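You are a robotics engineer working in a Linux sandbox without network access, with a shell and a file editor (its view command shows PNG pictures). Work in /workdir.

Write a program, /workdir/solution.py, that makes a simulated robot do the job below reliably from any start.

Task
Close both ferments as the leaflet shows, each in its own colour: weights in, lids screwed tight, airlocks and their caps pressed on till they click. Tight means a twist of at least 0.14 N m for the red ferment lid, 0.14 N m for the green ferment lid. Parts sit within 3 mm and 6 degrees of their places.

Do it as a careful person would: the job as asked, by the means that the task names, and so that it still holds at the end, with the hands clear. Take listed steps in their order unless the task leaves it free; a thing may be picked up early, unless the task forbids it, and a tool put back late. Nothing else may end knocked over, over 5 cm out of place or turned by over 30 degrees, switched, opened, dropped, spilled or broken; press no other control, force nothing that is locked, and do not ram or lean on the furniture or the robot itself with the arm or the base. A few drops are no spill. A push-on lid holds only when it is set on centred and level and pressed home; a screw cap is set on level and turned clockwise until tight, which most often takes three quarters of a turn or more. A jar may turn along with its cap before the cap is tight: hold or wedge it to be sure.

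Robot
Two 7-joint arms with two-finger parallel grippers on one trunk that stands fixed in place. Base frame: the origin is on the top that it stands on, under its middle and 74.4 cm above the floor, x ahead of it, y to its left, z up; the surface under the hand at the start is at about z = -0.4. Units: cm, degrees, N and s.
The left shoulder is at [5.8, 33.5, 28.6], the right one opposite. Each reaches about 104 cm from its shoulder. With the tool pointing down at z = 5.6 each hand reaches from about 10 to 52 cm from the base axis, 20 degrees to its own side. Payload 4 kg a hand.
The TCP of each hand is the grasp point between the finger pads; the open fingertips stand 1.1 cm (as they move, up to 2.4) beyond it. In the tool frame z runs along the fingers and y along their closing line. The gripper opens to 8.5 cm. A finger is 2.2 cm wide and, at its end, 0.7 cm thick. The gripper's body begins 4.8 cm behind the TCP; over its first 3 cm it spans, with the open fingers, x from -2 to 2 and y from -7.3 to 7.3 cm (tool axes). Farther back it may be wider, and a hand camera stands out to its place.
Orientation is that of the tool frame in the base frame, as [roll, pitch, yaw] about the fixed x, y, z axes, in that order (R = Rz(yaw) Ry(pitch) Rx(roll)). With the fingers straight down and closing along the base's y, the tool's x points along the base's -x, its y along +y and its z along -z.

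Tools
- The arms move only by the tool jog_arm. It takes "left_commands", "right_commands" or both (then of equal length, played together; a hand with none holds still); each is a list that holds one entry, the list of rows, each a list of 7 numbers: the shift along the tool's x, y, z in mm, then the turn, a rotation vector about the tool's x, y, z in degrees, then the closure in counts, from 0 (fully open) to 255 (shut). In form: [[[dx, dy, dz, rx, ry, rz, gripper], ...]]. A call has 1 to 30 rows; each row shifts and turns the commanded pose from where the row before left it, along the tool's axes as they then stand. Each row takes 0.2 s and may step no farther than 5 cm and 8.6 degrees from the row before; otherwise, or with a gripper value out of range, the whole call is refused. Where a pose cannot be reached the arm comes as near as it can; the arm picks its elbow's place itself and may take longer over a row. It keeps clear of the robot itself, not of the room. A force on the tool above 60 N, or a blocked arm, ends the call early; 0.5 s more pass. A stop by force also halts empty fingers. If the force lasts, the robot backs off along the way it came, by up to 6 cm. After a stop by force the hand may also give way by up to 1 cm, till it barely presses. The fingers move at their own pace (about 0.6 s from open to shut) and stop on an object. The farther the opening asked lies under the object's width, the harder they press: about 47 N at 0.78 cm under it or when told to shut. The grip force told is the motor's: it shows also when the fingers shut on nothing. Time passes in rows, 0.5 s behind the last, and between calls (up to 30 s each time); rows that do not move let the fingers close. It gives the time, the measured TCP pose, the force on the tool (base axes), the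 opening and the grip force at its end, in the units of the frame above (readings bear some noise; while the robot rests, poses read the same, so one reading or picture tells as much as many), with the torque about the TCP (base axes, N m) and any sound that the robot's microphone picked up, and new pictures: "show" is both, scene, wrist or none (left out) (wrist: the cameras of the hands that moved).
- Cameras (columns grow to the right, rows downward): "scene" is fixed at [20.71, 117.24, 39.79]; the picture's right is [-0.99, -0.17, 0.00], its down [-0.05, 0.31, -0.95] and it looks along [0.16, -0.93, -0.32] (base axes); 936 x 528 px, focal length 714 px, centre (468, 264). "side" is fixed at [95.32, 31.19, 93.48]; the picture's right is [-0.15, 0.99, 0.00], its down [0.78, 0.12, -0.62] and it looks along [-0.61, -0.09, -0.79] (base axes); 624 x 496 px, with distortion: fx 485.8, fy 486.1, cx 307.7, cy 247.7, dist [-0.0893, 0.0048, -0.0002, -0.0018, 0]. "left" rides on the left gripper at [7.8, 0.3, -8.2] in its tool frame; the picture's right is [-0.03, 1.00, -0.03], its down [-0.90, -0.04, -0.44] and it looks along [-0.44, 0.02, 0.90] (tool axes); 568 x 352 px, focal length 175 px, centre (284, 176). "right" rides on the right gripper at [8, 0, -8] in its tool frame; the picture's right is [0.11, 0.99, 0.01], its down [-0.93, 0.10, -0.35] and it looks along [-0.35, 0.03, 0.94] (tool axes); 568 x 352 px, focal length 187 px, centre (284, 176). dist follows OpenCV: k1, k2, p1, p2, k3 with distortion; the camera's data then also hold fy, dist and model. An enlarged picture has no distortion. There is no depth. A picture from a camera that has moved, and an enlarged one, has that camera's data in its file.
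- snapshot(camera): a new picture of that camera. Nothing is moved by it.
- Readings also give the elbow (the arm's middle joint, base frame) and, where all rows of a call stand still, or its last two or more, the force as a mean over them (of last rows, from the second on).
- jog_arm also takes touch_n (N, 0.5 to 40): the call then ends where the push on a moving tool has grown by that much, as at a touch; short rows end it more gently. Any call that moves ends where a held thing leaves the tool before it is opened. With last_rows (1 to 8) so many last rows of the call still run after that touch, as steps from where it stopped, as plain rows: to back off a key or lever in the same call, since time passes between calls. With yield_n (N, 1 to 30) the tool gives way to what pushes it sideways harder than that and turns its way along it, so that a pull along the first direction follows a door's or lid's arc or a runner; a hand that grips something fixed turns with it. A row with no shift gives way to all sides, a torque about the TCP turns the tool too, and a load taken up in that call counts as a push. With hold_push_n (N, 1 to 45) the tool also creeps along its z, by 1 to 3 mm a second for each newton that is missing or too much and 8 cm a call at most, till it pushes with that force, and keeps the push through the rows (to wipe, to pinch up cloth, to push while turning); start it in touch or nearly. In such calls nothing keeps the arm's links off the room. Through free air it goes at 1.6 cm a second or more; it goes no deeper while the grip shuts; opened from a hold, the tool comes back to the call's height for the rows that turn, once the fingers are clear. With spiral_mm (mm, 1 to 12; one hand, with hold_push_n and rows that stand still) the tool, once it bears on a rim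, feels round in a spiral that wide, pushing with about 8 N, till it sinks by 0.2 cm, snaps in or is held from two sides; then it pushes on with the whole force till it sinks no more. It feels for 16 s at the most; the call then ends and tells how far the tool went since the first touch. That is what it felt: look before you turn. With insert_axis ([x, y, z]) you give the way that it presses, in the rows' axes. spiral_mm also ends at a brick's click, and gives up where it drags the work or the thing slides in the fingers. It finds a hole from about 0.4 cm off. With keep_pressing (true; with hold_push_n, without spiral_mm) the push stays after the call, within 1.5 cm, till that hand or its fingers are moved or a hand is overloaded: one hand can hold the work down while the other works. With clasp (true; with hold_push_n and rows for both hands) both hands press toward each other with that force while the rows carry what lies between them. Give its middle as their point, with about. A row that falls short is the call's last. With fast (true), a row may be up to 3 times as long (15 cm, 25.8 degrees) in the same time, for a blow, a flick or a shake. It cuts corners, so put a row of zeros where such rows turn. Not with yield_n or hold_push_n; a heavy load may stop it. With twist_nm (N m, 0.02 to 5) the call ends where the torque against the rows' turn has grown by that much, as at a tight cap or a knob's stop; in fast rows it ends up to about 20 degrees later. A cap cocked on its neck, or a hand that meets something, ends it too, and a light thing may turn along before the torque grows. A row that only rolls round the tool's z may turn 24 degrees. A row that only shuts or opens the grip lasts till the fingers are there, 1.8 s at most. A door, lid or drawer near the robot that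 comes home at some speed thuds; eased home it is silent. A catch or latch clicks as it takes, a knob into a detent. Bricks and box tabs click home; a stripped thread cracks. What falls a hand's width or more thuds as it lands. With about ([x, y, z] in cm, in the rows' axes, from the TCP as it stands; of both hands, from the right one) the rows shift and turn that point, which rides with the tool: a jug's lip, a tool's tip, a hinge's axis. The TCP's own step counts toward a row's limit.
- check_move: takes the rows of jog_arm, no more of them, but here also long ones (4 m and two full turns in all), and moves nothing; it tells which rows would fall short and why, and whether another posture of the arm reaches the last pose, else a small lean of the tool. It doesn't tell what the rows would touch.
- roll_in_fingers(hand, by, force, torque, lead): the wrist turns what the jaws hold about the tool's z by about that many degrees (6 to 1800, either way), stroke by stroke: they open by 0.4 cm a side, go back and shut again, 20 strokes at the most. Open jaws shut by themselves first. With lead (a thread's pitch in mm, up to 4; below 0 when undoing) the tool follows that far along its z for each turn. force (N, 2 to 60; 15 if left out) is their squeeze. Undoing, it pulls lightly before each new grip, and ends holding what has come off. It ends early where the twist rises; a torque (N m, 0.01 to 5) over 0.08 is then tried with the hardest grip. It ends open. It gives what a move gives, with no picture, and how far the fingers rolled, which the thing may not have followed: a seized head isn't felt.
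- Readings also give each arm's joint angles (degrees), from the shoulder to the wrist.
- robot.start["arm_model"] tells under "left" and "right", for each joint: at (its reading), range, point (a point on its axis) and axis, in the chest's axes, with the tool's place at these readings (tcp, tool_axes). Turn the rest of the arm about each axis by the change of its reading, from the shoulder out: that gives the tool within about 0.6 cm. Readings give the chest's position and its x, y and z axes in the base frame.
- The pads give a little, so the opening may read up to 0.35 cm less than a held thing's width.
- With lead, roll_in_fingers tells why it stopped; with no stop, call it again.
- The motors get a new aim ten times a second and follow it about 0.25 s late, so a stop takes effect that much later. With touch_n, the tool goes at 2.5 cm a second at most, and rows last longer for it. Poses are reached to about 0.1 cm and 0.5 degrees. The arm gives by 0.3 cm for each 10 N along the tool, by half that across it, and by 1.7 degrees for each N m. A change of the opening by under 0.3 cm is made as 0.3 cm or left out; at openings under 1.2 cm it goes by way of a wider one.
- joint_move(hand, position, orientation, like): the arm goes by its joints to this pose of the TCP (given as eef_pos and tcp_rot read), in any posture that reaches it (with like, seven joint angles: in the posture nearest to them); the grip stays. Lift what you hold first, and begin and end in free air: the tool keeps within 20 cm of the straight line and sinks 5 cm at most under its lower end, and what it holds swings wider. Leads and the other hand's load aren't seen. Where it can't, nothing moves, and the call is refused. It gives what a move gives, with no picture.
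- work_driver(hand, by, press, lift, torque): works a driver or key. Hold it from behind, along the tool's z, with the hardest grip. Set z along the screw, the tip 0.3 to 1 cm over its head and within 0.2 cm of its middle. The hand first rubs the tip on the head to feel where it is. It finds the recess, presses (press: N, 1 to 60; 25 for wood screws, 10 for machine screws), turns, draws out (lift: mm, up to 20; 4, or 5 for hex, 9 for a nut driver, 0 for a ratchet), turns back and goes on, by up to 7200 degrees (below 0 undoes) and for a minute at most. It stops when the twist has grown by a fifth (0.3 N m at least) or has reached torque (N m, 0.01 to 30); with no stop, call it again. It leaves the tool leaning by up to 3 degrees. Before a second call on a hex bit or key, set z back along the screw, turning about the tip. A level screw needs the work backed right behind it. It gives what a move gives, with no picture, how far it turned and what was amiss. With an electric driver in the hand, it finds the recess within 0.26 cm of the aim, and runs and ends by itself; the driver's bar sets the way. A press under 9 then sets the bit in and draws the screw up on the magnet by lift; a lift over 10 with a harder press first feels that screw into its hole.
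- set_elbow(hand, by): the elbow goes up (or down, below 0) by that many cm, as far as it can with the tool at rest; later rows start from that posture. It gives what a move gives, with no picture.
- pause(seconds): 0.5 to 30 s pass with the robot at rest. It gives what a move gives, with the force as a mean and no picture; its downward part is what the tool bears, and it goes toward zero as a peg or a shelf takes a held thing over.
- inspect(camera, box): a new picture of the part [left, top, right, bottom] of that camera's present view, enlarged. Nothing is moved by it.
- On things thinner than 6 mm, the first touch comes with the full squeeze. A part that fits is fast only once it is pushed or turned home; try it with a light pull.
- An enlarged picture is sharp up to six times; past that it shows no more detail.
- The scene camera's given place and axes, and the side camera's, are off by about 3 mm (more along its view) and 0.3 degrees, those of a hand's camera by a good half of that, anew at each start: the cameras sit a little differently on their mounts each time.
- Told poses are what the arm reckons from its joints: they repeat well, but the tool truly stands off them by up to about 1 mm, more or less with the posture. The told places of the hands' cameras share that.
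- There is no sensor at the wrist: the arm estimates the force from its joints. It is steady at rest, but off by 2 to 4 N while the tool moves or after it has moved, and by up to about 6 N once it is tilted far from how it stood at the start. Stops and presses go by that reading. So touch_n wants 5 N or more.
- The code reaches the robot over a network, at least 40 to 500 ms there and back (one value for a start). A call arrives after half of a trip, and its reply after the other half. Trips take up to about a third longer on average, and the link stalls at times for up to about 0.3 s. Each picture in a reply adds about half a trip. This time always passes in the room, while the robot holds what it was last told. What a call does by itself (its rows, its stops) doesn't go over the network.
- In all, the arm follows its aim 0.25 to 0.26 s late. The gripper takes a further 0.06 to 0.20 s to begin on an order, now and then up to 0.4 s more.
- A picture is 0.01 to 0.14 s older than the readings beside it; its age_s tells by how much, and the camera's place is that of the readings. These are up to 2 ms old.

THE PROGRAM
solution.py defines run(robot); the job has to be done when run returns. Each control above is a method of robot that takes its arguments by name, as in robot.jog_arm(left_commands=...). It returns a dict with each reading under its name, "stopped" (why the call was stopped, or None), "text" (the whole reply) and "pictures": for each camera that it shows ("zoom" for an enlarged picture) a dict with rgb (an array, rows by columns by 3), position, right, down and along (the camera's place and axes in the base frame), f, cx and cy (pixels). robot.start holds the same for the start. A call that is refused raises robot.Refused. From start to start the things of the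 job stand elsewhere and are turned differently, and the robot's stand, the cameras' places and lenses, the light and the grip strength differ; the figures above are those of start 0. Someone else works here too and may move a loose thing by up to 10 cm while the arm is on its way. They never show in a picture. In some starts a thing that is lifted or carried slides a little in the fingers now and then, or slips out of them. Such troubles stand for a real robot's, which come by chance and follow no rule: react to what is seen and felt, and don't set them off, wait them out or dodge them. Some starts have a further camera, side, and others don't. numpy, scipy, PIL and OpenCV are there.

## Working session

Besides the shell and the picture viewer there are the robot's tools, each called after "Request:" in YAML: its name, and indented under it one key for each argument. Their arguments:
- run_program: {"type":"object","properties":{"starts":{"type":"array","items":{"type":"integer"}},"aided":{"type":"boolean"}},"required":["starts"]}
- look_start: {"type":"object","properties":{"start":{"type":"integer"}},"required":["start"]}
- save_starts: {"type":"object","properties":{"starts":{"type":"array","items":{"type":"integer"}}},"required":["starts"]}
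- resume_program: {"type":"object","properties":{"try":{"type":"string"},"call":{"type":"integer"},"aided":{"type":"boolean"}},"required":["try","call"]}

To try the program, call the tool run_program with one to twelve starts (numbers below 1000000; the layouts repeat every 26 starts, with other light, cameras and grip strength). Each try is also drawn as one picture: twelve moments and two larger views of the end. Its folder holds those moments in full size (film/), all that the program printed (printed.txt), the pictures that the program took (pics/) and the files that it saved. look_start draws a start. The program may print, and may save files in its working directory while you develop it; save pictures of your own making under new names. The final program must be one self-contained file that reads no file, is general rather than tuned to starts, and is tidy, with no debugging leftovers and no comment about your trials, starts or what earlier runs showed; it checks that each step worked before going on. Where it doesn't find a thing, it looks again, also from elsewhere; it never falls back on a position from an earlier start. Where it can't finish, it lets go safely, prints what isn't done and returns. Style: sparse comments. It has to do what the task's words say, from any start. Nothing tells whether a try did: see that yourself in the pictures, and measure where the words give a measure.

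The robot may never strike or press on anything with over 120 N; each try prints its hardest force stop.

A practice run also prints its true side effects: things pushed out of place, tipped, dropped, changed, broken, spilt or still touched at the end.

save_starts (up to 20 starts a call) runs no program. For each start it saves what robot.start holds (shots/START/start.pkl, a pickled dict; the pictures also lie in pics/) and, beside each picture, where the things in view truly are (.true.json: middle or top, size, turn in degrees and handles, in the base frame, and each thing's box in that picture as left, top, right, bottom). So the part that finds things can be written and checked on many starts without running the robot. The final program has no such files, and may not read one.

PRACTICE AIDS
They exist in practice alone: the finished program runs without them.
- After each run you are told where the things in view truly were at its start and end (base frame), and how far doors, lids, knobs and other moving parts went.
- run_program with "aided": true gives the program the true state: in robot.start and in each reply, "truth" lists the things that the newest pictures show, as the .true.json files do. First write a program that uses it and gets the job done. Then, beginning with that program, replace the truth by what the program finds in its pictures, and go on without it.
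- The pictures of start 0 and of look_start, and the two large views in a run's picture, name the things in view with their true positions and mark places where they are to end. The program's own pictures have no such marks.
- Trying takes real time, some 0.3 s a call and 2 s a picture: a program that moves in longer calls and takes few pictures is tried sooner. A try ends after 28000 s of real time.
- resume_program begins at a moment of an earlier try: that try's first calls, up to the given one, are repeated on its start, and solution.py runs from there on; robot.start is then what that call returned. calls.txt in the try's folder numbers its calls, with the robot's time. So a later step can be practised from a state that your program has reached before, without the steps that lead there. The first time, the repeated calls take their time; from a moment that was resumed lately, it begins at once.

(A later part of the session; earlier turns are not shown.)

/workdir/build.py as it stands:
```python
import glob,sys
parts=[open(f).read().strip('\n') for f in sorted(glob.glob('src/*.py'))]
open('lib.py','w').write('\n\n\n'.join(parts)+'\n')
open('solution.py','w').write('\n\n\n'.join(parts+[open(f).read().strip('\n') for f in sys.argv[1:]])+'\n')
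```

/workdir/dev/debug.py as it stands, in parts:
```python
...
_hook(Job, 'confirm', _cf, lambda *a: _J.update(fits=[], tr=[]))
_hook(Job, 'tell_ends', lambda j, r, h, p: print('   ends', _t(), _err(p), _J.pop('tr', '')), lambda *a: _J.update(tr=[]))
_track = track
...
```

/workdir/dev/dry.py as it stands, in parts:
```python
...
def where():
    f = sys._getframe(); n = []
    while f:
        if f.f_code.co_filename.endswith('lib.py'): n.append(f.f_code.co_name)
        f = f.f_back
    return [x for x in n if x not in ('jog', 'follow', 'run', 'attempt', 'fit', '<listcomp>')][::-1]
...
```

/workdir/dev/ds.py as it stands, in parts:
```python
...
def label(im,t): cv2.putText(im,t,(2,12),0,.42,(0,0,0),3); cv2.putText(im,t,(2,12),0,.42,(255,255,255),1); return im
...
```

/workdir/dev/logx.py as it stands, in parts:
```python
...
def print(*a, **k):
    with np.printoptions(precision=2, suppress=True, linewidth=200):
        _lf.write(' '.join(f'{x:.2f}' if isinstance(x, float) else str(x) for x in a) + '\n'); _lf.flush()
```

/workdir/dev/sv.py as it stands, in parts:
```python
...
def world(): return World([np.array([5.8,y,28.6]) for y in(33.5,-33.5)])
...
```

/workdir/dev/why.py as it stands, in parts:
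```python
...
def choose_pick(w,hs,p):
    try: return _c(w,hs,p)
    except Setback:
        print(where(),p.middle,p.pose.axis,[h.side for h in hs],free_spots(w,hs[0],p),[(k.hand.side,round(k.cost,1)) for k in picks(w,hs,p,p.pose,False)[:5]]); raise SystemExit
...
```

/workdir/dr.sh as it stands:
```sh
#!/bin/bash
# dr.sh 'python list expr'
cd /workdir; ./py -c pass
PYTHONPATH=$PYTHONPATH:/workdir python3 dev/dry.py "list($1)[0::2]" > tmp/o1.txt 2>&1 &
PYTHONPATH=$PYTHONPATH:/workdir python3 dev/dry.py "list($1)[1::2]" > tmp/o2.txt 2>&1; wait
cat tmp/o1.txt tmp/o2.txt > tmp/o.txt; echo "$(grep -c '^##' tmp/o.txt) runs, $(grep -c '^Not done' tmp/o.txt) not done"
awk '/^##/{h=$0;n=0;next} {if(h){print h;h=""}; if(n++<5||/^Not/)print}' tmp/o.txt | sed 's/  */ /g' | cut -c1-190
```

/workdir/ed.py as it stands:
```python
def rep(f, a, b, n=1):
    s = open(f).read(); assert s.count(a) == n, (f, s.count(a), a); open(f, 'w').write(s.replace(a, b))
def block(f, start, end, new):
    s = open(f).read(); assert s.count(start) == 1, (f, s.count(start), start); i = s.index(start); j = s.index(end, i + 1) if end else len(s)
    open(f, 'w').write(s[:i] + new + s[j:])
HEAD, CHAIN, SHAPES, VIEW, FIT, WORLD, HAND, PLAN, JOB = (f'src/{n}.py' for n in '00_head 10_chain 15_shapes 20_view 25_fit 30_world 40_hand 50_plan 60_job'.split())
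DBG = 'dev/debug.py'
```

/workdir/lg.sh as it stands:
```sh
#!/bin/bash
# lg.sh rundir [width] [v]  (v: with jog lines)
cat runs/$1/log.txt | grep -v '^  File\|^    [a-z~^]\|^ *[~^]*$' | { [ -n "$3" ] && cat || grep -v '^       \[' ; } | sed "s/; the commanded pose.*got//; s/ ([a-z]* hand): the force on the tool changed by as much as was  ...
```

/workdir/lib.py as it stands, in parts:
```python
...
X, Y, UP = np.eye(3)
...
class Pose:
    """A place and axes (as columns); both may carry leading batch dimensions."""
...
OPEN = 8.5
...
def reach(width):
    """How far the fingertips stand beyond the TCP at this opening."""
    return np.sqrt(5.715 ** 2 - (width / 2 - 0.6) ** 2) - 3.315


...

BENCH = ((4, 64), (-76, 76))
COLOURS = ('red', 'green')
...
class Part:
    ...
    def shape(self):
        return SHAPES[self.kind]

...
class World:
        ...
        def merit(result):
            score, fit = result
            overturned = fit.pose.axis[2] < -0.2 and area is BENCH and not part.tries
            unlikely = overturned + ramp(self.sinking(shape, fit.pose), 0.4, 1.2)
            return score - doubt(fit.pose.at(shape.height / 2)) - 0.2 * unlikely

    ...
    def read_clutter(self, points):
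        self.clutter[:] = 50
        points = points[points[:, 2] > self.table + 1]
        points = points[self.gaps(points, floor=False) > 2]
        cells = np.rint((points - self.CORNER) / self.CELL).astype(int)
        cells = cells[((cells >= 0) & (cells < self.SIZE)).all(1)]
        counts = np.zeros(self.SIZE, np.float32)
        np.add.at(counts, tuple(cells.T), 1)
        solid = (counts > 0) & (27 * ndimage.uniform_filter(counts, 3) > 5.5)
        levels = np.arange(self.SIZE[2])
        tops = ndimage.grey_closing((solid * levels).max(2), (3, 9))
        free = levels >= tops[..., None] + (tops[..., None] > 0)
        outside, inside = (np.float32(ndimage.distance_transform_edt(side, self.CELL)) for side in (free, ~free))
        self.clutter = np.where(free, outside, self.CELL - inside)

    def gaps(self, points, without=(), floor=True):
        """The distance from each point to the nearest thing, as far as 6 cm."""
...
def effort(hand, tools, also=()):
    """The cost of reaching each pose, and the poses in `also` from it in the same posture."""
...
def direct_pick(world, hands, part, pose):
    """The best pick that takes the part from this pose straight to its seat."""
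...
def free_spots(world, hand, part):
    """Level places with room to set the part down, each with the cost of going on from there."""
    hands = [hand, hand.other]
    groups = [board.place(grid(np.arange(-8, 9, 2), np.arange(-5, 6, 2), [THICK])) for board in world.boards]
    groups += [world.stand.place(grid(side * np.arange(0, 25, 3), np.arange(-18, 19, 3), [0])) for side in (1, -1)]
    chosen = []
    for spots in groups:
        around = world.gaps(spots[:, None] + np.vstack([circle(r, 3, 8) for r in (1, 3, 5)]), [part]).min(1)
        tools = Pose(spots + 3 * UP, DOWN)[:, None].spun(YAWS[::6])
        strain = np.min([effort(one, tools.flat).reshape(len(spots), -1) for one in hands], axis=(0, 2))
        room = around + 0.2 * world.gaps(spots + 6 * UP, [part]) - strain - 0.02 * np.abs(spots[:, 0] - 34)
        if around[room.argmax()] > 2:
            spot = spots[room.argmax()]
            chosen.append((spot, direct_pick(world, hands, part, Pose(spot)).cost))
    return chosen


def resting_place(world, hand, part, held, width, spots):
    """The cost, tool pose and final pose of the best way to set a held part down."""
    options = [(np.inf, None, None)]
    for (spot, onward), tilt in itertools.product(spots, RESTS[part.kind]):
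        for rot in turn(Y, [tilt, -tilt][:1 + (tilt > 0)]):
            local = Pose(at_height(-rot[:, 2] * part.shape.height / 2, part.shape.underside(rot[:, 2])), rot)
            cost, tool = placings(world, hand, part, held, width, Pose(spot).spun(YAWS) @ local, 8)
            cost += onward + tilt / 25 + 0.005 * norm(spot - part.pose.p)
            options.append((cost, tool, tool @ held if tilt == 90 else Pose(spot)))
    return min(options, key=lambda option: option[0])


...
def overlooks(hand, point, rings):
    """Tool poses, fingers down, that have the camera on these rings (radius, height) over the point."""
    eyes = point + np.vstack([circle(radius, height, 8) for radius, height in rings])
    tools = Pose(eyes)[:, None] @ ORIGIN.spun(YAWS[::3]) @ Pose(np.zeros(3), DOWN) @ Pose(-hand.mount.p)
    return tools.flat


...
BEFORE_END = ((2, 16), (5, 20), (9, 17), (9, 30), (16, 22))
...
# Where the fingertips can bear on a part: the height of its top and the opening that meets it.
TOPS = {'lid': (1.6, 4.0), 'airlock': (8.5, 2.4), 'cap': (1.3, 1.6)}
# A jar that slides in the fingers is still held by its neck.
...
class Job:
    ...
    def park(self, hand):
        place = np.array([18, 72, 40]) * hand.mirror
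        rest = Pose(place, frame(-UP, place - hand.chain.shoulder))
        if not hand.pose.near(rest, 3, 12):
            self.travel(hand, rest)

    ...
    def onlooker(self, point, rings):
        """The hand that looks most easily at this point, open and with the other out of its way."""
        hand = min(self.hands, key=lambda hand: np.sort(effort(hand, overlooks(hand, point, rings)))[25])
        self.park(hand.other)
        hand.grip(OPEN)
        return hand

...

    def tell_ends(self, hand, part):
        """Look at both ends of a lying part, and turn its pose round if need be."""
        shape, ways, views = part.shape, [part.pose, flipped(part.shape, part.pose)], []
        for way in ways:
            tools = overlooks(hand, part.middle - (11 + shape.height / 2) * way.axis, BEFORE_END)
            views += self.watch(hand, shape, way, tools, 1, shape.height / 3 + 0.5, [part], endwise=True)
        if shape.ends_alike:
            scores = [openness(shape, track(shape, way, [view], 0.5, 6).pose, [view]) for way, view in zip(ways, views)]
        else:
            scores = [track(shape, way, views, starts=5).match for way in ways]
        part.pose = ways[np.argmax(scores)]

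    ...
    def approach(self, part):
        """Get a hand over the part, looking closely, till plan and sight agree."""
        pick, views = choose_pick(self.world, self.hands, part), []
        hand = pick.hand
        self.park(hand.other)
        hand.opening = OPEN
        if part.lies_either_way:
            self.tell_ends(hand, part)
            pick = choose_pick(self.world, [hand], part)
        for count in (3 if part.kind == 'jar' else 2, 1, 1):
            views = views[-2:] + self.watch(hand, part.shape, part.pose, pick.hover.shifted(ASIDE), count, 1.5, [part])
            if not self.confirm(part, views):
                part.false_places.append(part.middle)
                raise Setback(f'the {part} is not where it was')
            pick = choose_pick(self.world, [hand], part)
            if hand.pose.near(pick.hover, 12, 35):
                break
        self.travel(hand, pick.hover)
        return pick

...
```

```bash
cd /workdir; cat > tmp/e.py <<'EOF'
from ed import *
rep(WORLD, "BENCH = ((4, 64), (-76, 76))", "BENCH = ((2, 64), (-76, 82))")
rep(WORLD, """        free = levels >= tops""", """        patches = ndimage.label(tops, np.ones((3, 3)))[0]
        tops[np.bincount(patches.ravel())[patches] < 12] = 0
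        free = levels >= tops""")
rep(JOB, "    def tell_ends(self, hand, part):", "    def tell_ends(self, part):")
rep(JOB, """            tools = overlooks(hand, part.middle - (11 + shape.height / 2) * way.axis, BEFORE_END)
""", """            point = part.middle - (11 + shape.height / 2) * way.axis
            hand = self.onlooker(point, BEFORE_END)
            tools = overlooks(hand, point, BEFORE_END)
""")
rep(JOB, """        pick, views = choose_pick(self.world, self.hands, part), []
        hand = pick.hand
        self.park(hand.other)
        hand.opening = OPEN
        if part.lies_either_way:
            self.tell_ends(hand, part)
            pick = choose_pick(self.world, [hand], part)
""", """        if part.lies_either_way:
            self.tell_ends(part)
        pick, views = choose_pick(self.world, self.hands, part), []
        hand = pick.hand
        self.park(hand.other)
        hand.opening = OPEN
""")
rep(DBG, "lambda j, r, h, p: print('   ends'", "lambda j, r, p: print('   ends'")
block(PLAN, "        strain = np.min([effort(one", "def resting_place", """        strains = np.sort([effort(one, tools.flat).reshape(len(spots), -1).min(1) for one in hands], axis=0)
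        room = around + 0.2 * world.gaps(spots + 6 * UP, [part]) - 0.02 * np.abs(spots[:, 0] - 34)
        # One place for the nearer hand, and one that both reach.
        merits = np.where(around > 2, room - strains, -np.inf)
        for i in {merit.argmax() for merit in merits if np.isfinite(merit.max())}:
            chosen.append((spots[i], direct_pick(world, hands, part, Pose(spots[i])).cost))
    return chosen


""")
rep(JOB, "'lid': (1.6, 4.0)", "'lid': (1.6, 3.7)")
EOF
./e; ./py dev/why.py '[78]' | tail -30
```

```text
unused: [] long: [] lines 1958
  pick red ferment's jar right cost 0.4 at [30.4 20.6  6.2] tilt 0 tooltilt 0 [ 65.  44.   0.  65.  -0.  71. -35.]
  pick green ferment's jar right cost 0.3 at [ 33.8 -50.1   6.1] tilt 1 tooltilt 1 [-32.  13.   0. 119.  -1.  48. -12.]
  pick red ferment's weight right cost 0.9 at [21.  19.7  1.9] tilt 1 tooltilt 1 [ 74.  41.  -0.  81.   0.  57. -59.]
  pick green ferment's weight right cost 1.1 at [ 24.5 -49.6   1.9] tilt 0 tooltilt 0 [-42.  11.  -0. 136.   0.  33.  27.]
  pick red ferment's lid right cost 4.8 at [20.1 28.5  1.6] tilt 1 tooltilt 1 [  77.   53.   -0.   59.   -0.   67. -107.]
  pick green ferment's lid left cost 6.9 at [ 28.8 -39.4   1.5] tilt 1 tooltilt 20 [ 75.  54.   0.  63.   6.  44. -19.] STAGE [25.2 10.  -0.7]
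  pick green ferment's lid left cost 0.4 at [31.9  9.5  0.3] tilt 0 tooltilt 0 [ 42.  25.  -0. 122.  -0.  33.  18.]
  pick red ferment's airlock left cost 1.5 at [35.  36.6  2.1] tilt 89 tooltilt 44 [-51.  44.  -0. 109. -31.  67. -20.]
  pick green ferment's airlock right cost 0.3 at [ 34.4 -41.4   4.7] tilt 0 tooltilt 0 [-17.  11.  -0. 126.  -0.  43.   2.]
  pick red ferment's bell right cost 10.8 at [30.   1.6  1.2] tilt 180 tooltilt 40 [74. 59. -0. 64. 19. 92. 26.] STAGE [ 34.2 -51.7   1.5]
  pick red ferment's bell left cost 2.0 at [ 34.2 -49.8   1.5] tilt 90 tooltilt 45 [ 62.  58.  -0.  72. -67.  21.  87.]
  pick green ferment's bell right cost 0.3 at [ 36.7 -33.6   2.4] tilt 0 tooltilt 0 [ -1.  15.  -0. 126.   1.  38.   0.]
  pick red ferment's cap left cost 4.2 at [23.6 39.2  1.4] tilt 2 tooltilt 21 [-10.  24.   0. 126.   6.  50.   5.] STAGE [31.9  9.5 -0.7]
  pick red ferment's cap left cost 0.4 at [31.9  9.5 -0.1] tilt 0 tooltilt 0 [ 42.  24.   0. 122.  -0.  34.  18.]
  pick green ferment's cap left cost 1.3 at [ 27.3 -30.5   1.1] tilt 1 tooltilt 1 [ 71.  59.  -0.  47.  -1.  74. -41.]
Both ferments are closed.
## 78 layout 16 move green lid [ 28.8 -39.4   1.5] 1 drop red bell [30.   1.6  1.2] 180 stand [ 23.6 -10. ] ring 27: 798s 437 calls 15 picks 84r
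```

```bash
cd /workdir; ./dr.sh '[52,93]'; cat tmp/o.txt
```

```text
2 runs, 0 not done
## 52 layout 24 move green airlock [41.3 -9.8  1.2] 90 drop green weight [ 27.3 -22.1   2.3] 132 stand [22.2 19.5] ring 19: 884s 480 calls 16 picks 128r
## 93 layout 23 move green cap [30.  -2.8  1.1] 2 drop green bell [41.9 -3.   1. ] 180 stand [20.  14.1] ring 19: 850s 452 calls 15 picks 88r
```

```bash
cd /workdir; ./dr.sh '[8,17,22,23,24,12]'; cat tmp/o.txt; python3 build.py dev/logx.py dev/rec.py dev/debug.py; cat dev/rec.py dev/logx.py; df -h . | tail -1; du -sh runs
```

```text
6 runs, 0 not done
## 8 layout 8 stand [22.6  0.6] ring 31: 806s 449 calls 16 picks 92r
## 22 layout 22 stand [ 17.8 -11. ] ring 20: 809s 440 calls 16 picks 71r
## 24 layout 24 stand [22.2 -6.6] ring 27: 817s 455 calls 16 picks 119r
## 17 layout 17 stand [21.4  1.7] ring 29: 865s 467 calls 16 picks 81r
## 23 layout 23 stand [18.5 17.6] ring 15: 809s 428 calls 14 picks 72r
## 12 layout 12 stand [ 23.9 -12.9] ring 22: 749s 411 calls 14 picks 51r
class Rec:
    def __init__(s, robot):
        s._r = robot; s.start = robot.start; s.Refused = robot.Refused; s._f = open('rec.pkl', 'wb'); s.n = 0; s.truth = {}; s._put('start', {}, robot.start)
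    def _put(s, name, kw, r):
        for t in r.get('truth', []): s.truth[t['name']] = [u for u in r['truth'] if u['name'] == t['name']]
        r = dict(r); r['pictures'] = {k: dict(c, rgb=cv2.imencode('.png', c['rgb'])[1]) for k, c in r.get('pictures', {}).items()}
        pickle.dump((name, kw, r), s._f); s._f.flush()
    def __getattr__(s, name):
        def call(**kw):
            s.n += 1
            try: r = getattr(s._r, name)(**kw)
            except s.Refused as e:
                s._put(name, kw, {'refused': str(e)}); print('REFUSED', name, e); raise
            s._put(name, kw, r); return r
        return call
import pickle, time, sys
_lf = open('log.txt', 'a')
def print(*a, **k):
    with np.printoptions(precision=2, suppress=True, linewidth=200):
        _lf.write(' '.join(f'{x:.2f}' if isinstance(x, float) else str(x) for x in a) + '\n'); _lf.flush()
/dev/vda        252G  8.5G   73G  11% /
6.3G	runs
```

Request:
run_program:
  starts: [22,23,24,48,49,50]
  aided: true

```text
start 22: the program ran to its end; ended at 1301 s after 709 calls; force stops 0; side effects: none; picture: runs/030_start22/film.png
truly, at the start (base frame, cm): ferment stand middle [17.8, -11.1, 1.0], turned -107.0 degrees; chilli jar middle [35.7, 15.5, 6.3], turned 52.0 degrees; pickle weight middle [23.9, 19.0, 1.9], turned -173.0 degrees; airlock bell middle [33.9, 40.2, 2.4], turned 155.0 degrees; gherkin jar middle [24.5, -50.7, 6.3], turned -111.0 degrees; pickle weight middle [15.6, -48.6, 1.9], turned -105.0 degrees; airlock bell middle [28.9, -31.2, 2.4], turned 74.0 degrees; red ferment lid middle [31.3, 30.2, 1.5], turned -34.0 degrees; red airlock middle [41.5, 32.3, 2.1], turned -82.0 degrees; red airlock cap middle [30.0, 37.5, 1.2], turned -103.0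 degrees; green ferment lid middle [17.9, -39.9, 1.5], turned -105.0 degrees; green airlock middle [26.8, -42.4, 4.8], turned -105.0 degrees; green airlock cap middle [20.1, -31.7, 1.2], turned -91.0 degrees; ferment leaflet middle [60.1, 21.1, 12.6], turned -97.0 degrees; chilli board middle [31.8, 29.2, 0.5], turned -104.0 degrees; butter muslin middle [56.2, -12.7, 2.5], its own corners [[43.2, -10.3, 3.2], [52.2, -20.3, -0.3], [57.2, -24.2, 1.3], [56.1, -12.1, 5.9]], 28% lying open
truly, at the end (base frame, cm): ferment stand middle [18.3, -11.4, 1.0], turned -104.0 degrees; chilli jar middle [20.1, -6.1, 6.6], turned 50.0 degrees; pickle weight middle [20.0, -6.1, 10.0], turned 179.0 degrees; airlock bell middle [20.1, -6.1, 16.9], turned 76.0 degrees; gherkin jar middle [17.3, -16.8, 6.6], turned -99.0 degrees; pickle weight middle [17.4, -16.8, 10.0], turned 164.0 degrees; airlock bell middle [17.3, -16.8, 16.9], turned -123.0 degrees; red ferment lid middle [20.1, -6.1, 12.0], turned 140.0 degrees; red airlock middle [20.1, -6.1, 16.1], turned 27.0 degrees; red airlock cap middle [20.1, -6.1, 20.1], turned -180.0 degrees; green ferment lid middle [17.3, -16.8, 12.0], turned -152.0 degrees; green airlock middle [17.3, -16.8, 16.1], turned -61.0 degrees; green airlock cap middle [17.3, -16.8, 20.1], turned -78.0 degrees; address label middle [8.4, -92.3, 6.8], turned -99.0 degrees; label feeder middle [11.0, -92.7, 3.1], turned -99.0 degrees

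start 23: the program ran to its end; ended at 1038 s after 632 calls; force stops 0; side effects: none; picture: runs/030_start23/film.png
truly, at the start (base frame, cm): ferment stand middle [18.6, 17.7, 0.8], turned -71.0 degrees; chilli jar middle [19.8, 52.1, 6.1], turned 6.0 degrees; pickle weight middle [8.4, 52.6, 1.8], turned -167.0 degrees; airlock bell middle [12.5, 58.6, 2.3], turned 33.0 degrees; gherkin jar middle [37.4, -14.5, 6.1], turned -83.0 degrees; pickle weight middle [28.5, -16.9, 1.8], turned -77.0 degrees; airlock bell middle [40.8, -4.6, 1.1], turned 128.0 degrees; red ferment lid middle [10.4, 65.9, 1.4], turned 170.0 degrees; red airlock middle [20.1, 65.9, 2.0], turned -17.0 degrees; red airlock cap middle [15.9, 74.7, 1.0], turned -21.0 degrees; green ferment lid middle [26.4, -8.2, 1.4], turned -77.0 degrees; green airlock middle [35.4, -6.1, 4.6], turned -77.0 degrees; green airlock cap middle [23.3, 0.3, 1.0], turned 62.0 degrees; gherkin board middle [30.9, -7.6, 0.4], turned -77.0 degrees; chilli board middle [13.2, 62.0, 0.4], turned -74.0 degrees; blue t-shirt middle [60.2, 3.4, 2.5], its own corners (two of the hem, then the upper outer ends) [[54.9, -1.8, -0.7], [57.1, 5.6, 0.6], [67.8, 5.4, -0.7], [52.0, 4.5, -0.7]], the middle of its top edge [64.2, 12.4, -0.6], 20% lying open
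truly, at the end (base frame, cm): ferment stand middle [18.6, 17.7, 0.8], turned -71.0 degrees; chilli jar middle [17.1, 23.3, 6.4], turned -111.0 degrees; pickle weight middle [17.0, 23.1, 9.9], turned 94.0 degrees; airlock bell middle [16.9, 23.3, 16.8], turned -21.0 degrees; gherkin jar middle [20.6, 12.7, 6.4], turned -88.0 degrees; pickle weight middle [20.6, 12.8, 9.9], turned -83.0 degrees; airlock bell middle [20.6, 12.7, 16.8], turned 110.0 degrees; red ferment lid middle [17.1, 23.3, 11.9], turned -126.0 degrees; red airlock middle [17.1, 23.3, 15.9], turned 3.0 degrees; red airlock cap middle [17.1, 23.3, 20.0], turned -32.0 degrees; green ferment lid middle [20.6, 12.7, 11.9], turned 158.0 degrees; green airlock middle [20.6, 12.7, 15.9], turned -88.0 degrees; green airlock cap middle [20.6, 12.7, 20.0], turned 50.0 degrees; little honey jar middle [18.0, -70.3, 2.6], turned -69.0 degrees; mint tea caddy middle [28.1, -67.4, 2.7], turned -87.0 degrees; ferment leaflet middle [39.6, 70.5, 12.4], turned -77.0 degrees

start 24: the program ran to its end; ended at 1149 s after 655 calls; force stops 0; side effects: none; picture: runs/030_start24/film.png
truly, at the start (base frame, cm): ferment stand middle [22.3, -6.8, 1.2], turned -88.0 degrees; chilli jar middle [33.2, 13.8, 2.5], turned -171.0 degrees; pickle weight middle [20.8, 23.2, 2.2], turned 55.0 degrees; airlock bell middle [33.0, 34.9, 0.6], turned -76.0 degrees; gherkin jar middle [37.5, -43.5, 6.5], turned -89.0 degrees; pickle weight middle [28.4, -44.9, 2.2], turned -83.0 degrees; airlock bell middle [42.6, -27.9, 0.6], turned -86.0 degrees; red ferment lid middle [27.2, 43.6, 1.8], turned -147.0 degrees; red airlock middle [12.8, 21.9, 1.3], turned 118.0 degrees; red airlock cap middle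 [16.4, 44.3, 1.4], turned 53.0 degrees; green ferment lid middle [27.2, -36.0, 1.8], turned -83.0 degrees; green airlock middle [36.3, -34.8, 5.0], turned -83.0 degrees; green airlock cap middle [27.0, -26.7, 1.4], turned -20.0 degrees; blue t-shirt middle [66.3, -29.5, 2.7], its own corners (two of the hem, then the upper outer ends) [[73.4, -25.4, -0.3], [68.1, -26.2, -0.3], [58.3, -24.2, -0.3], [73.2, -35.3, -0.3]], the middle of its top edge [58.9, -31.4, -0.1], 20% lying open; enamel tray middle [54.5, 0.6, 0.8], turned -73.0 degrees; butter muslin middle [55.5, 4.3, 2.8], its own corners [[42.2, 2.9, 3.5], [53.6, -4.2, 0.0], [59.5, -6.4, 1.7], [55.1, 4.9, 6.1]], 28% lying open
truly, at the end (base frame, cm): ferment stand middle [22.5, -6.8, 1.2], turned -89.0 degrees; chilli jar middle [22.8, -1.2, 6.8], turned 42.0 degrees; pickle weight middle [22.8, -1.2, 10.3], turned 64.0 degrees; airlock bell middle [22.7, -1.2, 17.2], turned 46.0 degrees; gherkin jar middle [22.7, -12.5, 6.8], turned -34.0 degrees; pickle weight middle [22.7, -12.6, 10.3], turned -43.0 degrees; airlock bell middle [22.7, -12.3, 17.2], turned 0.0 degrees; red ferment lid middle [22.8, -1.2, 12.3], turned 39.0 degrees; red airlock middle [22.8, -1.2, 16.4], turned 77.0 degrees; red airlock cap middle [22.8, -1.2, 20.4], turned -7.0 degrees; green ferment lid middle [22.7, -12.5, 12.3], turned -139.0 degrees; green airlock middle [22.7, -12.5, 16.4], turned -36.0 degrees; green airlock cap middle [22.7, -12.5, 20.4], turned -34.0 degrees; little jam jar middle [11.5, -85.9, 3.0], turned -75.0 degrees; address label middle [34.9, -87.9, 7.1], turned -83.0 degrees; fruit leather box middle [20.9, -87.5, 1.8], turned -35.0 degrees

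start 48: the program ran to its end; ended at 1216 s after 666 calls; force stops 0; side effects: none; picture: runs/030_start48/film.png
truly, at the start (base frame, cm): ferment stand middle [17.8, -11.1, 1.0], turned -107.0 degrees; chilli jar middle [35.7, 15.5, 6.3], turned 52.0 degrees; pickle weight middle [23.9, 19.0, 1.9], turned -173.0 degrees; airlock bell middle [33.9, 40.2, 2.4], turned 155.0 degrees; gherkin jar middle [24.5, -50.7, 6.3], turned -111.0 degrees; pickle weight middle [15.6, -48.6, 1.9], turned -105.0 degrees; airlock bell middle [28.9, -31.2, 2.4], turned 74.0 degrees; red ferment lid middle [31.3, 30.2, 1.5], turned -34.0 degrees; red airlock middle [41.5, 32.3, 2.1], turned -82.0 degrees; red airlock cap middle [30.0, 37.5, 1.2], turned -103.0 degrees; green ferment lid middle [17.9, -39.9, 1.5], turned -105.0 degrees; green airlock middle [26.8, -42.4, 4.8], turned -105.0 degrees; green airlock cap middle [20.1, -31.7, 1.2], turned -91.0 degrees; butter muslin middle [56.2, -12.7, 2.5], its own corners [[43.2, -10.3, 3.2], [52.2, -20.3, -0.3], [57.2, -24.2, 1.3], [56.1, -12.1, 5.9]], 28% lying open; ferment leaflet middle [60.1, 21.1, 12.6], turned -97.0 degrees; enamel tray middle [54.3, -16.0, 0.6], turned -90.0 degrees
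truly, at the end (base frame, cm): ferment stand middle [18.1, -11.3, 1.0], turned -105.0 degrees; chilli jar middle [20.0, -6.0, 6.6], turned 66.0 degrees; pickle weight middle [20.0, -5.9, 10.0], turned 165.0 degrees; airlock bell middle [20.0, -5.9, 16.9], turned 77.0 degrees; gherkin jar middle [17.1, -16.7, 6.6], turned -117.0 degrees; pickle weight middle [17.0, -16.7, 10.0], turned -81.0 degrees; airlock bell middle [17.1, -16.6, 16.9], turned 67.0 degrees; red ferment lid middle [20.0, -6.0, 12.0], turned 111.0 degrees; red airlock middle [20.0, -6.0, 16.1], turned 28.0 degrees; red airlock cap middle [20.0, -6.0, 20.1], turned -121.0 degrees; green ferment lid middle [17.1, -16.7, 12.0], turned 21.0 degrees; green airlock middle [17.1, -16.7, 16.1], turned -61.0 degrees; green airlock cap middle [17.1, -16.7, 20.1], turned -33.0 degrees; address label middle [8.4, -92.3, 6.8], turned -99.0 degrees; label feeder middle [11.0, -92.7, 3.1], turned -99.0 degrees

start 49: the program ran to its end; ended at 974 s after 625 calls; force stops 0; side effects: none; picture: runs/030_start49/film.png
truly, at the start (base frame, cm): ferment stand middle [18.6, 17.7, 0.8], turned -71.0 degrees; chilli jar middle [19.8, 52.1, 6.1], turned 6.0 degrees; pickle weight middle [8.4, 52.6, 1.8], turned -167.0 degrees; airlock bell middle [12.5, 58.6, 2.3], turned 33.0 degrees; gherkin jar middle [37.4, -14.5, 6.1], turned -83.0 degrees; pickle weight middle [28.5, -16.9, 1.8], turned -77.0 degrees; airlock bell middle [40.8, -4.6, 1.1], turned 128.0 degrees; red ferment lid middle [10.4, 65.9, 1.4], turned 170.0 degrees; red airlock middle [20.1, 65.9, 2.0], turned -17.0 degrees; red airlock cap middle [15.9, 74.7, 1.0], turned -21.0 degrees; green ferment lid middle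 [26.4, -8.2, 1.4], turned -77.0 degrees; green airlock middle [35.4, -6.1, 4.6], turned -77.0 degrees; green airlock cap middle [23.3, 0.3, 1.0], turned 62.0 degrees; ferment leaflet middle [39.6, 70.5, 12.4], turned -77.0 degrees; gherkin board middle [30.9, -7.6, 0.4], turned -77.0 degrees; blue t-shirt middle [60.2, 3.4, 2.5], its own corners (two of the hem, then the upper outer ends) [[54.9, -1.8, -0.7], [57.1, 5.6, 0.6], [67.8, 5.4, -0.7], [52.0, 4.5, -0.7]], the middle of its top edge [64.2, 12.4, -0.6], 20% lying open
truly, at the end (base frame, cm): ferment stand middle [18.6, 17.8, 0.8], turned -71.0 degrees; chilli jar middle [17.0, 23.2, 6.4], turned -86.0 degrees; pickle weight middle [17.1, 23.2, 9.9], turned 101.0 degrees; airlock bell middle [16.9, 23.2, 16.8], turned -18.0 degrees; gherkin jar middle [20.6, 12.7, 6.4], turned -90.0 degrees; pickle weight middle [20.5, 12.7, 9.9], turned -88.0 degrees; airlock bell middle [20.6, 12.6, 16.8], turned 108.0 degrees; red ferment lid middle [17.0, 23.2, 11.9], turned -115.0 degrees; red airlock middle [17.0, 23.2, 15.9], turned 4.0 degrees; red airlock cap middle [17.0, 23.2, 20.0], turned 165.0 degrees; green ferment lid middle [20.6, 12.7, 11.9], turned 156.0 degrees; green airlock middle [20.6, 12.7, 15.9], turned -87.0 degrees; green airlock cap middle [20.6, 12.7, 20.0], turned 66.0 degrees; little honey jar middle [18.0, -70.3, 2.6], turned -69.0 degrees; mint tea caddy middle [28.1, -67.4, 2.7], turned -87.0 degrees; ferment leaflet middle [39.6, 70.5, 12.4], turned -77.0 degrees

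start 50: the program ran to its end; ended at 1407 s after 834 calls; force stops 1, the hardest at 60 N; side effects: none; picture: runs/030_start50/film.png
truly, at the start (base frame, cm): ferment stand middle [22.3, -6.8, 1.2], turned -88.0 degrees; chilli jar middle [33.2, 13.8, 2.5], turned -171.0 degrees; pickle weight middle [20.8, 23.2, 2.2], turned 55.0 degrees; airlock bell middle [33.0, 34.9, 0.6], turned -76.0 degrees; gherkin jar middle [37.5, -43.5, 6.5], turned -89.0 degrees; pickle weight middle [28.4, -44.9, 2.2], turned -83.0 degrees; airlock bell middle [42.6, -27.9, 0.6], turned -86.0 degrees; red ferment lid middle [27.2, 43.6, 1.8], turned -147.0 degrees; red airlock middle [12.8, 21.9, 1.3], turned 118.0 degrees; red airlock cap middle [16.4, 44.3, 1.4], turned 53.0 degrees; green ferment lid middle [27.2, -36.0, 1.8], turned -83.0 degrees; green airlock middle [36.3, -34.8, 5.0], turned -83.0 degrees; green airlock cap middle [27.0, -26.7, 1.4], turned -20.0 degrees; ferment leaflet middle [54.3, 41.0, 12.8], turned -81.0 degrees; enamel tray middle [54.5, 0.6, 0.8], turned -73.0 degrees; butter muslin middle [55.5, 4.3, 2.8], its own corners [[42.2, 2.9, 3.5], [53.6, -4.2, 0.0], [59.5, -6.4, 1.7], [55.1, 4.9, 6.1]], 28% lying open
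truly, at the end (base frame, cm): ferment stand middle [22.4, -6.9, 1.2], turned -89.0 degrees; chilli jar middle [22.7, -1.2, 6.8], turned 40.0 degrees; pickle weight middle [22.6, -1.2, 10.3], turned 61.0 degrees; airlock bell middle [22.7, -1.0, 17.2], turned 39.0 degrees; gherkin jar middle [23.0, -12.4, 6.8], turned -28.0 degrees; pickle weight middle [23.0, -12.3, 10.3], turned 159.0 degrees; airlock bell middle [23.0, -12.2, 17.2], turned 0.0 degrees; red ferment lid middle [22.7, -1.2, 12.3], turned 35.0 degrees; red airlock middle [22.7, -1.2, 16.4], turned 78.0 degrees; red airlock cap middle [22.7, -1.2, 20.4], turned -24.0 degrees; green ferment lid middle [23.0, -12.4, 12.3], turned 125.0 degrees; green airlock middle [23.0, -12.4, 16.4], turned -34.0 degrees; green airlock cap middle [23.0, -12.4, 20.4], turned -41.0 degrees; little jam jar middle [11.5, -85.9, 3.0], turned -75.0 degrees; address label middle [34.9, -87.9, 7.1], turned -83.0 degrees; fruit leather box middle [20.9, -87.5, 1.8], turned -35.0 degrees
```

```bash
cd /workdir; cat sm.sh; ./sm.sh '030*' | cut -c1-220
```

```text
#!/bin/bash
# short view of runs
for d in runs/$1; do echo "#### $d"; ./lg.sh ${d#runs/} ${2:-190} | grep -v '^calib\|^ taken\|^ confirm.*True\|^ load \[[0-9 s]*\] m\|^ carrier \[[0-9 s]*\] m\|^ seated.*True\|^ DONE\|^ pick\|r ==\|^ wound\|^ end open'; grep -h 'out of reach\|heard: [^s]\|blocked\|above 60' $d/log.txt | cut -c8-300 | head -5; done
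#### runs/030_start22
[83 100s] survey table -0.74 stand [ 17.76 -11. -0.74] 2
Setback: the green weight slipped out.
 seek ('at [ 27.36 -33.91 1.9 ] tilt 4.4 err [ 0.06 -0.01 -0. ] true tilt 0', 0.81) [([19.9, -6.0, 10.0], 0), ([27.3, -33.9, 1.9], 0)]
 HUNT [233 379s] green weight at [ 27.36 -33.91 1.9 ] tilt 4.4 err [ 0.06 -0.01 -0. ] true tilt 0
 tight [352 597s] [0.42 0.02] turned 450.00
 tight [437 778s] [0.28 0.13] turned 451.00
 confirm [546 978s] False [0.16, 0.15] m 0.13 0.19 0.29 at [ 28.94 -31.26 2.42] tilt 0.1 err [ 3.74 -6.46 2.12] true tilt 89 
Setback: the green bell is not where it was.
 seek ('at [ 25.17 -24.67 0.29] tilt 87.0 err [-0.03 0.13 -0.01] true tilt 89', 0.83) [([20.1, -6.1, 16.9], 0), ([25.2, -24.8, 0.3], 89)]
 HUNT [559 1006s] green bell at [ 25.17 -24.67 0.29] tilt 87.0 err [-0.03 0.13 -0.01] true tilt 89
 ends [565 1019s] at [ 25.17 -24.67 0.29] tilt 87.0 err [-0.03 0.13 -0.01] true tilt 89 [0.85, 0.74]
Both ferments are closed.
[709 1301s] END 1876.76
#### runs/030_start23
[85 91s] survey table -0.88 stand [18.52 17.67 -0.88] 2
 tight [351 605s] [0.3 0.06] turned 449.00
 tight [422 714s] [0.25 0.02] turned 450.00
Both ferments are closed.
[632 1038s] END 1532.10
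#### runs/030_start24
[84 93s] survey table -0.36 stand [22.24 -6.62 -0.36] 2
 ends [93 142s] at [33.32 13.92 2.33] tilt 90.0 err [ 0.12 0.12 -0.17] true tilt 90 [0.58, 0.37]
 tight [316 525s] [0.36 0.13] turned 450.00
Setback: the green lid has moved.
 seek ('at [ 28.33 -45.11 1.73] tilt 1.7 err [ 0.03 -0.01 -0.07] true tilt 0', 0.89) [([28.3, -45.1, 1.8], 0)]
 HUNT [347 608s] green lid at [ 28.33 -45.11 1.73] tilt 1.7 err [ 0.03 -0.01 -0.07] true tilt 0
 tight [415 724s] [0.36 0.06] turned 449.00
 ends [477 851s] at [33.08 35.04 0.79] tilt 90.2 err [0.08 0.14 0.19] true tilt 90 [0.75, 0.64]
 ends [524 933s] at [ 42.62 -27.72 0.67] tilt 88.6 err [0.02 0.18 0.07] true tilt 89 [0.89, 0.69]
Both ferments are closed.
[655 1149s] END 1647.59
#### runs/030_start48
[84 110s] survey table -0.66 stand [ 17.89 -10.99 -0.66] 2
 tight [322 555s] [ 0.36 -0.02] turned 451.00
 tight [406 737s] [0.34 0.09] turned 454.00
Both ferments are closed.
[666 1215s] END 1739.51
#### runs/030_start49
[85 83s] survey table -0.76 stand [18.68 17.71 -0.76] 2
 tight [354 579s] [0.32 0.09] turned 450.00
 tight [418 672s] [0.27 0.01] turned 451.00
Both ferments are closed.
[625 974s] END 1425.34
#### runs/030_start50
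[85 96s] survey table -0.35 stand [22.24 -6.59 -0.35] 2
 ends [95 149s] at [33.27 13.98 2.58] tilt 90.1 err [0.07 0.18 0.08] true tilt 90 [0.53, 0.38]
 carrier [212 337s] EXC m 0.85 0.86 moved [0. 0. 0.] at [ 22.88 -12.21 6.86] tilt 0.0 err [0.08 0.19 0.06] true tilt 0
Setback: the green weight slipped out.
 seek ('at [13.83 -6.47 0.89] tilt 130.8 err [-0.07 0.23 -0.11] true tilt 133', 0.61) [([22.5, -1.3, 10.3], 0), ([13.9, -6.7, 1.0], 133)]
 HUNT [221 352s] green weight at [13.83 -6.47 0.89] tilt 130.8 err [-0.07 0.23 -0.11] true tilt 133
Setback: the right hand met something on its way.
 SWING [241 400s] [28.61 12.63 25.94] [28.67 11.44 22.22] [ 97.9 46.91 -0. 134.7 111.35 83.74 -1.35] [ 97.9 40.1 -0.1 132. 109.2 80.6 7.8]
REFUSED joint_move it found no way there; nothing moved
 SWING [242 400s] [28.61 12.63 25.94] [28.58 10.49 6.74] [ 97.95 74.82 -0. 127.88 113.04 91.62 -21.03] [ 97.9 40.1 -0.1 132. 109.2 80.6 7.8]
REFUSED joint_move it found no way there; nothing moved
[327 499s] survey table -0.40 stand [22.38 -6.66 -0.4 ] 2
 tight [442 717s] [0.45 0.07] turned 450.00
 tight [526 857s] [0.45 0.05] turned 450.00
 ends [620 1050s] at [33.06 35.02 0.76] tilt 88.8 err [0.06 0.12 0.16] true tilt 90 [0.63, 0.76]
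 ends [693 1179s] at [ 42.82 -27.7 0.75] tilt 85.1 err [0.22 0.2 0.15] true tilt 89 [0.89, 0.63]
Both ferments are closed.
[834 1407s] END 2026.71
[212 337s] r 13  [16.9  -6.2  21.82] F [ 1.2 -1.8  0.7] Mz 0.06 w 0.53 0.10 j7 -22 ['heard: thud', 'stopped in row 13 (right hand): the held thing left the tool; the commanded pose is now the measured one']
[241 400s] r 16  [28.61 12.63 25.94] F [ 1.6  0.9 -2.1] Mz 0.08 w 4.23 35.90 j7 7 ["right hand out of reach, approached as far as the arm can: row 14 (row 14: the arm would meet the robot's body; short by 3.5 cm and 0.0 
[244 402s] r 5  [28.61 12.63 25.98] F [ 1.7  1.  -2.2] Mz 0.08 w 4.23 36.20 j7 7 ["right hand out of reach, approached as far as the arm can: row 1 (row 1: the arm would meet the robot's body; short by 3.9 cm and 1.0 deg
[247 407s] r 66 {'touch_n': 8} [28.61 12.62 25.15] F [ 1.3  1.1 -1.6] Mz 0.08 w 4.23 36.00 j7 21 ["right hand out of reach, approached as far as the arm can: row 1 (row 1: the arm would meet the robot's body; short by 0.
[248 408s] r 1  [28.61 12.62 25.15] F [ 1.3  1.  -1.1] Mz 0.09 w 5.63 0.00 j7 21 ['heard: thud', 'hardest press of base, trunk or arm so far: 41 N', 'stops so far: 1, the hardest at 60 N']
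```

```bash
cd /workdir; grep -n '' runs/030_start50/log.txt | sed -n '/HUNT \[221/,/327 499s/p' | cut -c1-900; ls runs/030_start50 | head -40
```

```text
63:   HUNT [221 352s] green ferment's weight at [13.83 -6.47  0.89] tilt 130.8 err [-0.07  0.23 -0.11] true tilt 133
64:[221 352s] 500r == green ferment's weight
65:   confirm [227 370s] True [0.55, 0.44] m 0.25 0.56 0.63 at [13.76 -6.77  1.02] tilt 130.4 err [-0.14 -0.07  0.02] true tilt 133 
66:   pick [228 375s] right cost 16.46 lean 120.00 tooltilt 16.01 open 6.50 STAGE [ 64.  28. -12. 115.   4.  53. 123.]
67:       [233 380s] r 6 {'touch_n': 8} [13.33 -6.55  3.25] F [-0.6  0.9  2. ] Mz 0.08 w 6.51 0.00 j7 121 
68:       [234 382s] r 1  [13.33 -6.54  3.28] F [-0.4  0.2  3.5] Mz 0.07 w 4.23 36.60 j7 121 
69:   taken m 0.75
70:   load [236 384s]  m 0.79 0.75 0.58 moved [-0.15  0.   -0.  ] 3.65 at [13.91 -6.81  5.96] tilt 133.8 err [ 0.01 -0.11 -0.04] true tilt 133
71:       [239 396s] r 9  [28.57 13.49 13.07] F [ 1.8 -0.6 -1.5] Mz 0.26 w 4.23 36.40 j7 11 ['the right wrist leant on something, up to 51 N', 'hardest press of base, trunk or arm so far: 41 N', 'stops so far: 1, the hardest at 60 N', 'stopped in row 9 (right hand): the force on the tool passed its limit at 60 N (the readings are from after the stop); the commanded pose is now the measured one']
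72:Setback: the right hand met something on its way.
73:   load [240 396s]  m 0.64 0.66 0.63 moved [ 0.02  0.   -0.04] 4.17 at [30.51 13.49 14.53] tilt 19.8 err [ 0.11 -0.11 -0.07] true tilt 14
74:       [241 400s] r 16  [28.61 12.63 25.94] F [ 1.6  0.9 -2.1] Mz 0.08 w 4.23 35.90 j7 7 ["right hand out of reach, approached as far as the arm can: row 14 (row 14: the arm would meet the robot's body; short by 3.5 cm and 0.0 degrees)", 'the right wrist leant on something, up to 5 N', 'hardest press of base, trunk or arm so far: 41 N', 'stops so far: 1, the hardest at 60 N']
75:   SWING [241 400s] [28.61 12.63 25.94] [28.67 11.44 22.22] [ 97.9   46.91  -0.   134.7  111.35  83.74  -1.35] [ 97.9  40.1  -0.1 132.  109.2  80.6   7.8]
76:REFUSED joint_move it found no way there; nothing moved
77:   SWING [242 400s] [28.61 12.63 25.94] [28.58 10.49  6.74] [ 97.95  74.82  -0.   127.88 113.04  91.62 -21.03] [ 97.9  40.1  -0.1 132.  109.2  80.6   7.8]
78:REFUSED joint_move it found no way there; nothing moved
79:       [244 402s] r 5  [28.61 12.63 25.98] F [ 1.7  1.  -2.2] Mz 0.08 w 4.23 36.20 j7 7 ["right hand out of reach, approached as far as the arm can: row 1 (row 1: the arm would meet the robot's body; short by 3.9 cm and 1.0 degrees)", 'hardest press of base, trunk or arm so far: 41 N', 'stops so far: 1, the hardest at 60 N']
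80:       [247 407s] r 66 {'touch_n': 8} [28.61 12.62 25.15] F [ 1.3  1.1 -1.6] Mz 0.08 w 4.23 36.00 j7 21 ["right hand out of reach, approached as far as the arm can: row 1 (row 1: the arm would meet the robot's body; short by 0.4 cm and 0.0 degrees)", 'hardest press of base, trunk or arm so far: 41 N', 'stops so far: 1, the hardest at 60 N'] short 15.72
81:       [248 408s] r 1  [28.61 12.62 25.15] F [ 1.3  1.  -1.1] Mz 0.09 w 5.63 0.00 j7 21 ['heard: thud', 'hardest press of base, trunk or arm so far: 41 N', 'stops so far: 1, the hardest at 60 N']
82:       [249 409s] r 1  [28.61 12.62 25.14] F [ 1.2  1.  -1.2] Mz 0.10 w 6.23 0.20 j7 21 ['hardest press of base, trunk or arm so far: 41 N', 'stops so far: 1, the hardest at 60 N']
83:       [250 410s] r 4  [28.61 12.62 25.14] F [ 1.4  1.1 -1.2] Mz 0.10 w 6.23 0.00 j7 21 ["right hand out of reach, approached as far as the arm can: row 1 (row 1: the arm would meet the robot's body; short by 1.3 cm and 0.0 degrees)", 'hardest press of base, trunk or arm so far: 41 N', 'stops so far: 1, the hardest at 60 N']
84:       [251 412s] r 4  [28.64 12.61 36.87] F [ 0.4 -0.3 -1.1] Mz 0.02 w 6.23 0.10 j7 36 ['hardest press of base, trunk or arm so far: 41 N', 'stops so far: 1, the hardest at 60 N']
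85:       [252 417s] r 16  [ 50.26 -37.27  36.59] F [ 0.1 -0.3 -0.5] Mz 0.31 w 6.23 0.00 j7 15 ['hardest press of base, trunk or arm so far: 41 N', 'stops so far: 1, the hardest at 60 N']
86:       [254 423s] r 16  [ 28.23 -64.82  35.36] F [1.9 1.5 0.2] Mz -0.08 w 6.23 0.00 j7 13 ['hardest press of base, trunk or arm so far: 41 N', 'stops so far: 1, the hardest at 60 N']
87:       [256 427s] r 7  [ 17.99 -71.95  40.04] F [ 1.1  0.5 -1.1] Mz 0.02 w 6.23 0.20 j7 3 ['hardest press of base, trunk or arm so far: 41 N', 'stops so far: 1, the hardest at 60 N']
88:       [257 430s] l 11  [31.39 51.19 39.66] F [1.3 1.9 0.6] Mz -0.05 w 8.51 0.00 j7 52 ['hardest press of base, trunk or arm so far: 41 N', 'stops so far: 1, the hardest at 60 N']
89:       [262 434s] l 4  [35.78 51.13 38.19] F [-2.2  0.4 -0.7] Mz 0.17 w 8.51 0.10 j7 70 ['hardest press of base, trunk or arm so far: 41 N', 'stops so far: 1, the hardest at 60 N']
90:       [264 436s] l 3  [28.86 50.95 38.18] F [1.1 1.1 0. ] Mz -0.04 w 8.51 0.00 j7 79 ['hardest press of base, trunk or arm so far: 41 N', 'stops so far: 1, the hardest at 60 N']
91:       [266 438s] l 4  [35.84 57.98 38.19] F [-0.5  0.9  1. ] Mz 0.00 w 8.51 0.00 j7 77 ['hardest press of base, trunk or arm so far: 41 N', 'stops so far: 1, the hardest at 60 N']
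92:       [268 442s] l 9  [43.18 29.17 41.3 ] F [0.4 1.3 2.6] Mz 0.17 w 8.51 0.00 j7 -9 ['hardest press of base, trunk or arm so far: 41 N', 'stops so far: 1, the hardest at 60 N']
93:       [273 445s] l 1  [43.08 28.99 41.29] F [-0.7  2.3  1. ] Mz 0.14 w 8.51 0.10 j7 -10 ['hardest press of base, trunk or arm so far: 41 N', 'stops so far: 1, the hardest at 60 N']
94:       [275 446s] l 3  [36.02 29.12 41.34] F [2.9 2.  1.3] Mz 0.23 w 8.51 0.10 j7 -10 ['hardest press of base, trunk or arm so far: 41 N', 'stops so far: 1, the hardest at 60 N']
95:       [277 448s] l 4  [43.12 36.12 41.26] F [-0.5 -1.   0.2] Mz 0.14 w 8.51 0.00 j7 1 ['hardest press of base, trunk or arm so far: 41 N', 'stops so far: 1, the hardest at 60 N']
96:       [279 451s] l 8  [27.69  9.84 39.64] F [0.  2.7 2.5] Mz 0.08 w 8.51 0.10 j7 -65 ['hardest press of base, trunk or arm so far: 41 N', 'stops so far: 1, the hardest at 60 N']
97:       [285 456s] l 4  [32.39 10.2  38.45] F [-2.3  1.9  1.9] Mz -0.10 w 8.51 0.00 j7 -82 ['hardest press of base, trunk or arm so far: 41 N', 'stops so far: 1, the hardest at 60 N']
98:       [287 458s] l 3  [25.21 10.23 38.4 ] F [2.1 1.  2.7] Mz 0.00 w 8.51 0.10 j7 -91 ['hardest press of base, trunk or arm so far: 41 N', 'stops so far: 1, the hardest at 60 N']
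99:       [289 459s] l 4  [32.32 17.28 38.39] F [-0.4 -1.5  1.6] Mz 0.26 w 8.51 0.00 j7 -77 ['hardest press of base, trunk or arm so far: 41 N', 'stops so far: 1, the hardest at 60 N']
100:       [291 464s] l 16  [21.41 69.93 39.58] F [ 1.5 -1.3  1.2] Mz 0.18 w 8.51 0.00 j7 13 ['hardest press of base, trunk or arm so far: 41 N', 'stops so far: 1, the hardest at 60 N']
101:       [293 468s] l 1  [17.97 72.08 39.94] F [ 0.9 -0.5 -0.7] Mz 0.22 w 8.51 0.00 j7 1 ['hardest press of base, trunk or arm so far: 41 N', 'stops so far: 1, the hardest at 60 N']
102:       [294 472s] r 11  [ 30.6  -51.33  39.  ] F [ 1.   0.2 -0.7] Mz 0.09 w 8.51 0.00 j7 54 ['hardest press of base, trunk or arm so far: 41 N', 'stops so far: 1, the hardest at 60 N']
103:       [299 475s] r 4  [ 35.57 -50.61  37.36] F [-0.2  0.4 -0.8] Mz -0.02 w 8.51 0.00 j7 72 ['hardest press of base, trunk or arm so far: 41 N', 'stops so far: 1, the hardest at 60 N']
104:       [301 477s] r 3  [ 28.46 -50.72  37.44] F [ 0.7  1.2 -2.1] Mz -0.07 w 8.51 0.00 j7 82 ['hardest press of base, trunk or arm so far: 41 N', 'stops so far: 1, the hardest at 60 N']
105:       [303 479s] r 4  [ 35.56 -57.79  37.18] F [-1.   1.9 -2.3] Mz -0.05 w 8.51 0.00 j7 78 ['hardest press of base, trunk or arm so far: 41 N', 'stops so far: 1, the hardest at 60 N']
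106:       [305 482s] r 9  [ 42.13 -28.97  41.01] F [ 0.6 -2.1 -0.6] Mz -0.08 w 8.51 0.30 j7 -11 ['hardest press of base, trunk or arm so far: 41 N', 'stops so far: 1, the hardest at 60 N']
107:       [310 484s] r 1  [ 42.27 -29.12  40.86] F [ 0.3 -1.1  0.9] Mz 0.03 w 8.51 0.00 j7 -10 ['hardest press of base, trunk or arm so far: 41 N', 'stops so far: 1, the hardest at 60 N']
108:       [312 486s] r 3  [ 35.22 -29.12  40.95] F [ 0.9 -0.1  0.6] Mz -0.27 w 8.51 0.10 j7 -10 ['hardest press of base, trunk or arm so far: 41 N', 'stops so far: 1, the hardest at 60 N']
109:       [314 488s] r 4  [ 42.28 -36.05  40.91] F [1.1 0.7 0.2] Mz 0.08 w 8.51 0.00 j7 1 ['hardest press of base, trunk or arm so far: 41 N', 'stops so far: 1, the hardest at 60 N']
110:       [316 490s] r 8  [ 27.01 -10.05  39.02] F [ 1.3 -0.7 -0.1] Mz -0.01 w 8.51 0.10 j7 -67 ['hardest press of base, trunk or arm so far: 41 N', 'stops so far: 1, the hardest at 60 N']
111:       [322 496s] r 4  [ 31.97 -10.43  37.56] F [-0.6 -0.1 -0.4] Mz 0.11 w 8.51 0.00 j7 -83 ['hardest press of base, trunk or arm so far: 41 N', 'stops so far: 1, the hardest at 60 N']
112:       [324 497s] r 3  [ 24.92 -10.41  37.63] F [ 3.  -0.4 -0.1] Mz 0.10 w 8.51 0.00 j7 -93 ['hardest press of base, trunk or arm so far: 41 N', 'stops so far: 1, the hardest at 60 N']
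113:       [326 499s] r 4  [ 31.99 -17.42  37.5 ] F [-0.7 -0.1  0. ] Mz 0.21 w 8.51 0.00 j7 -77 ['hardest press of base, trunk or arm so far: 41 N', 'stops so far: 1, the hardest at 60 N']
114:[327 499s] survey table -0.40 stand [22.38 -6.66 -0.4 ] 2
calls.txt
dbg
film
film.png
first.pkl
fits.pkl
log.txt
pics
printed.txt
rec.pkl
solution.py
state_133.pkl
state_169.pkl
state_199.pkl
state_221.pkl
state_327.pkl
state_358.pkl
state_442.pkl
state_526.pkl
state_571.pkl
state_606.pkl
state_682.pkl
state_728.pkl
state_784.pkl
state_85.pkl
```

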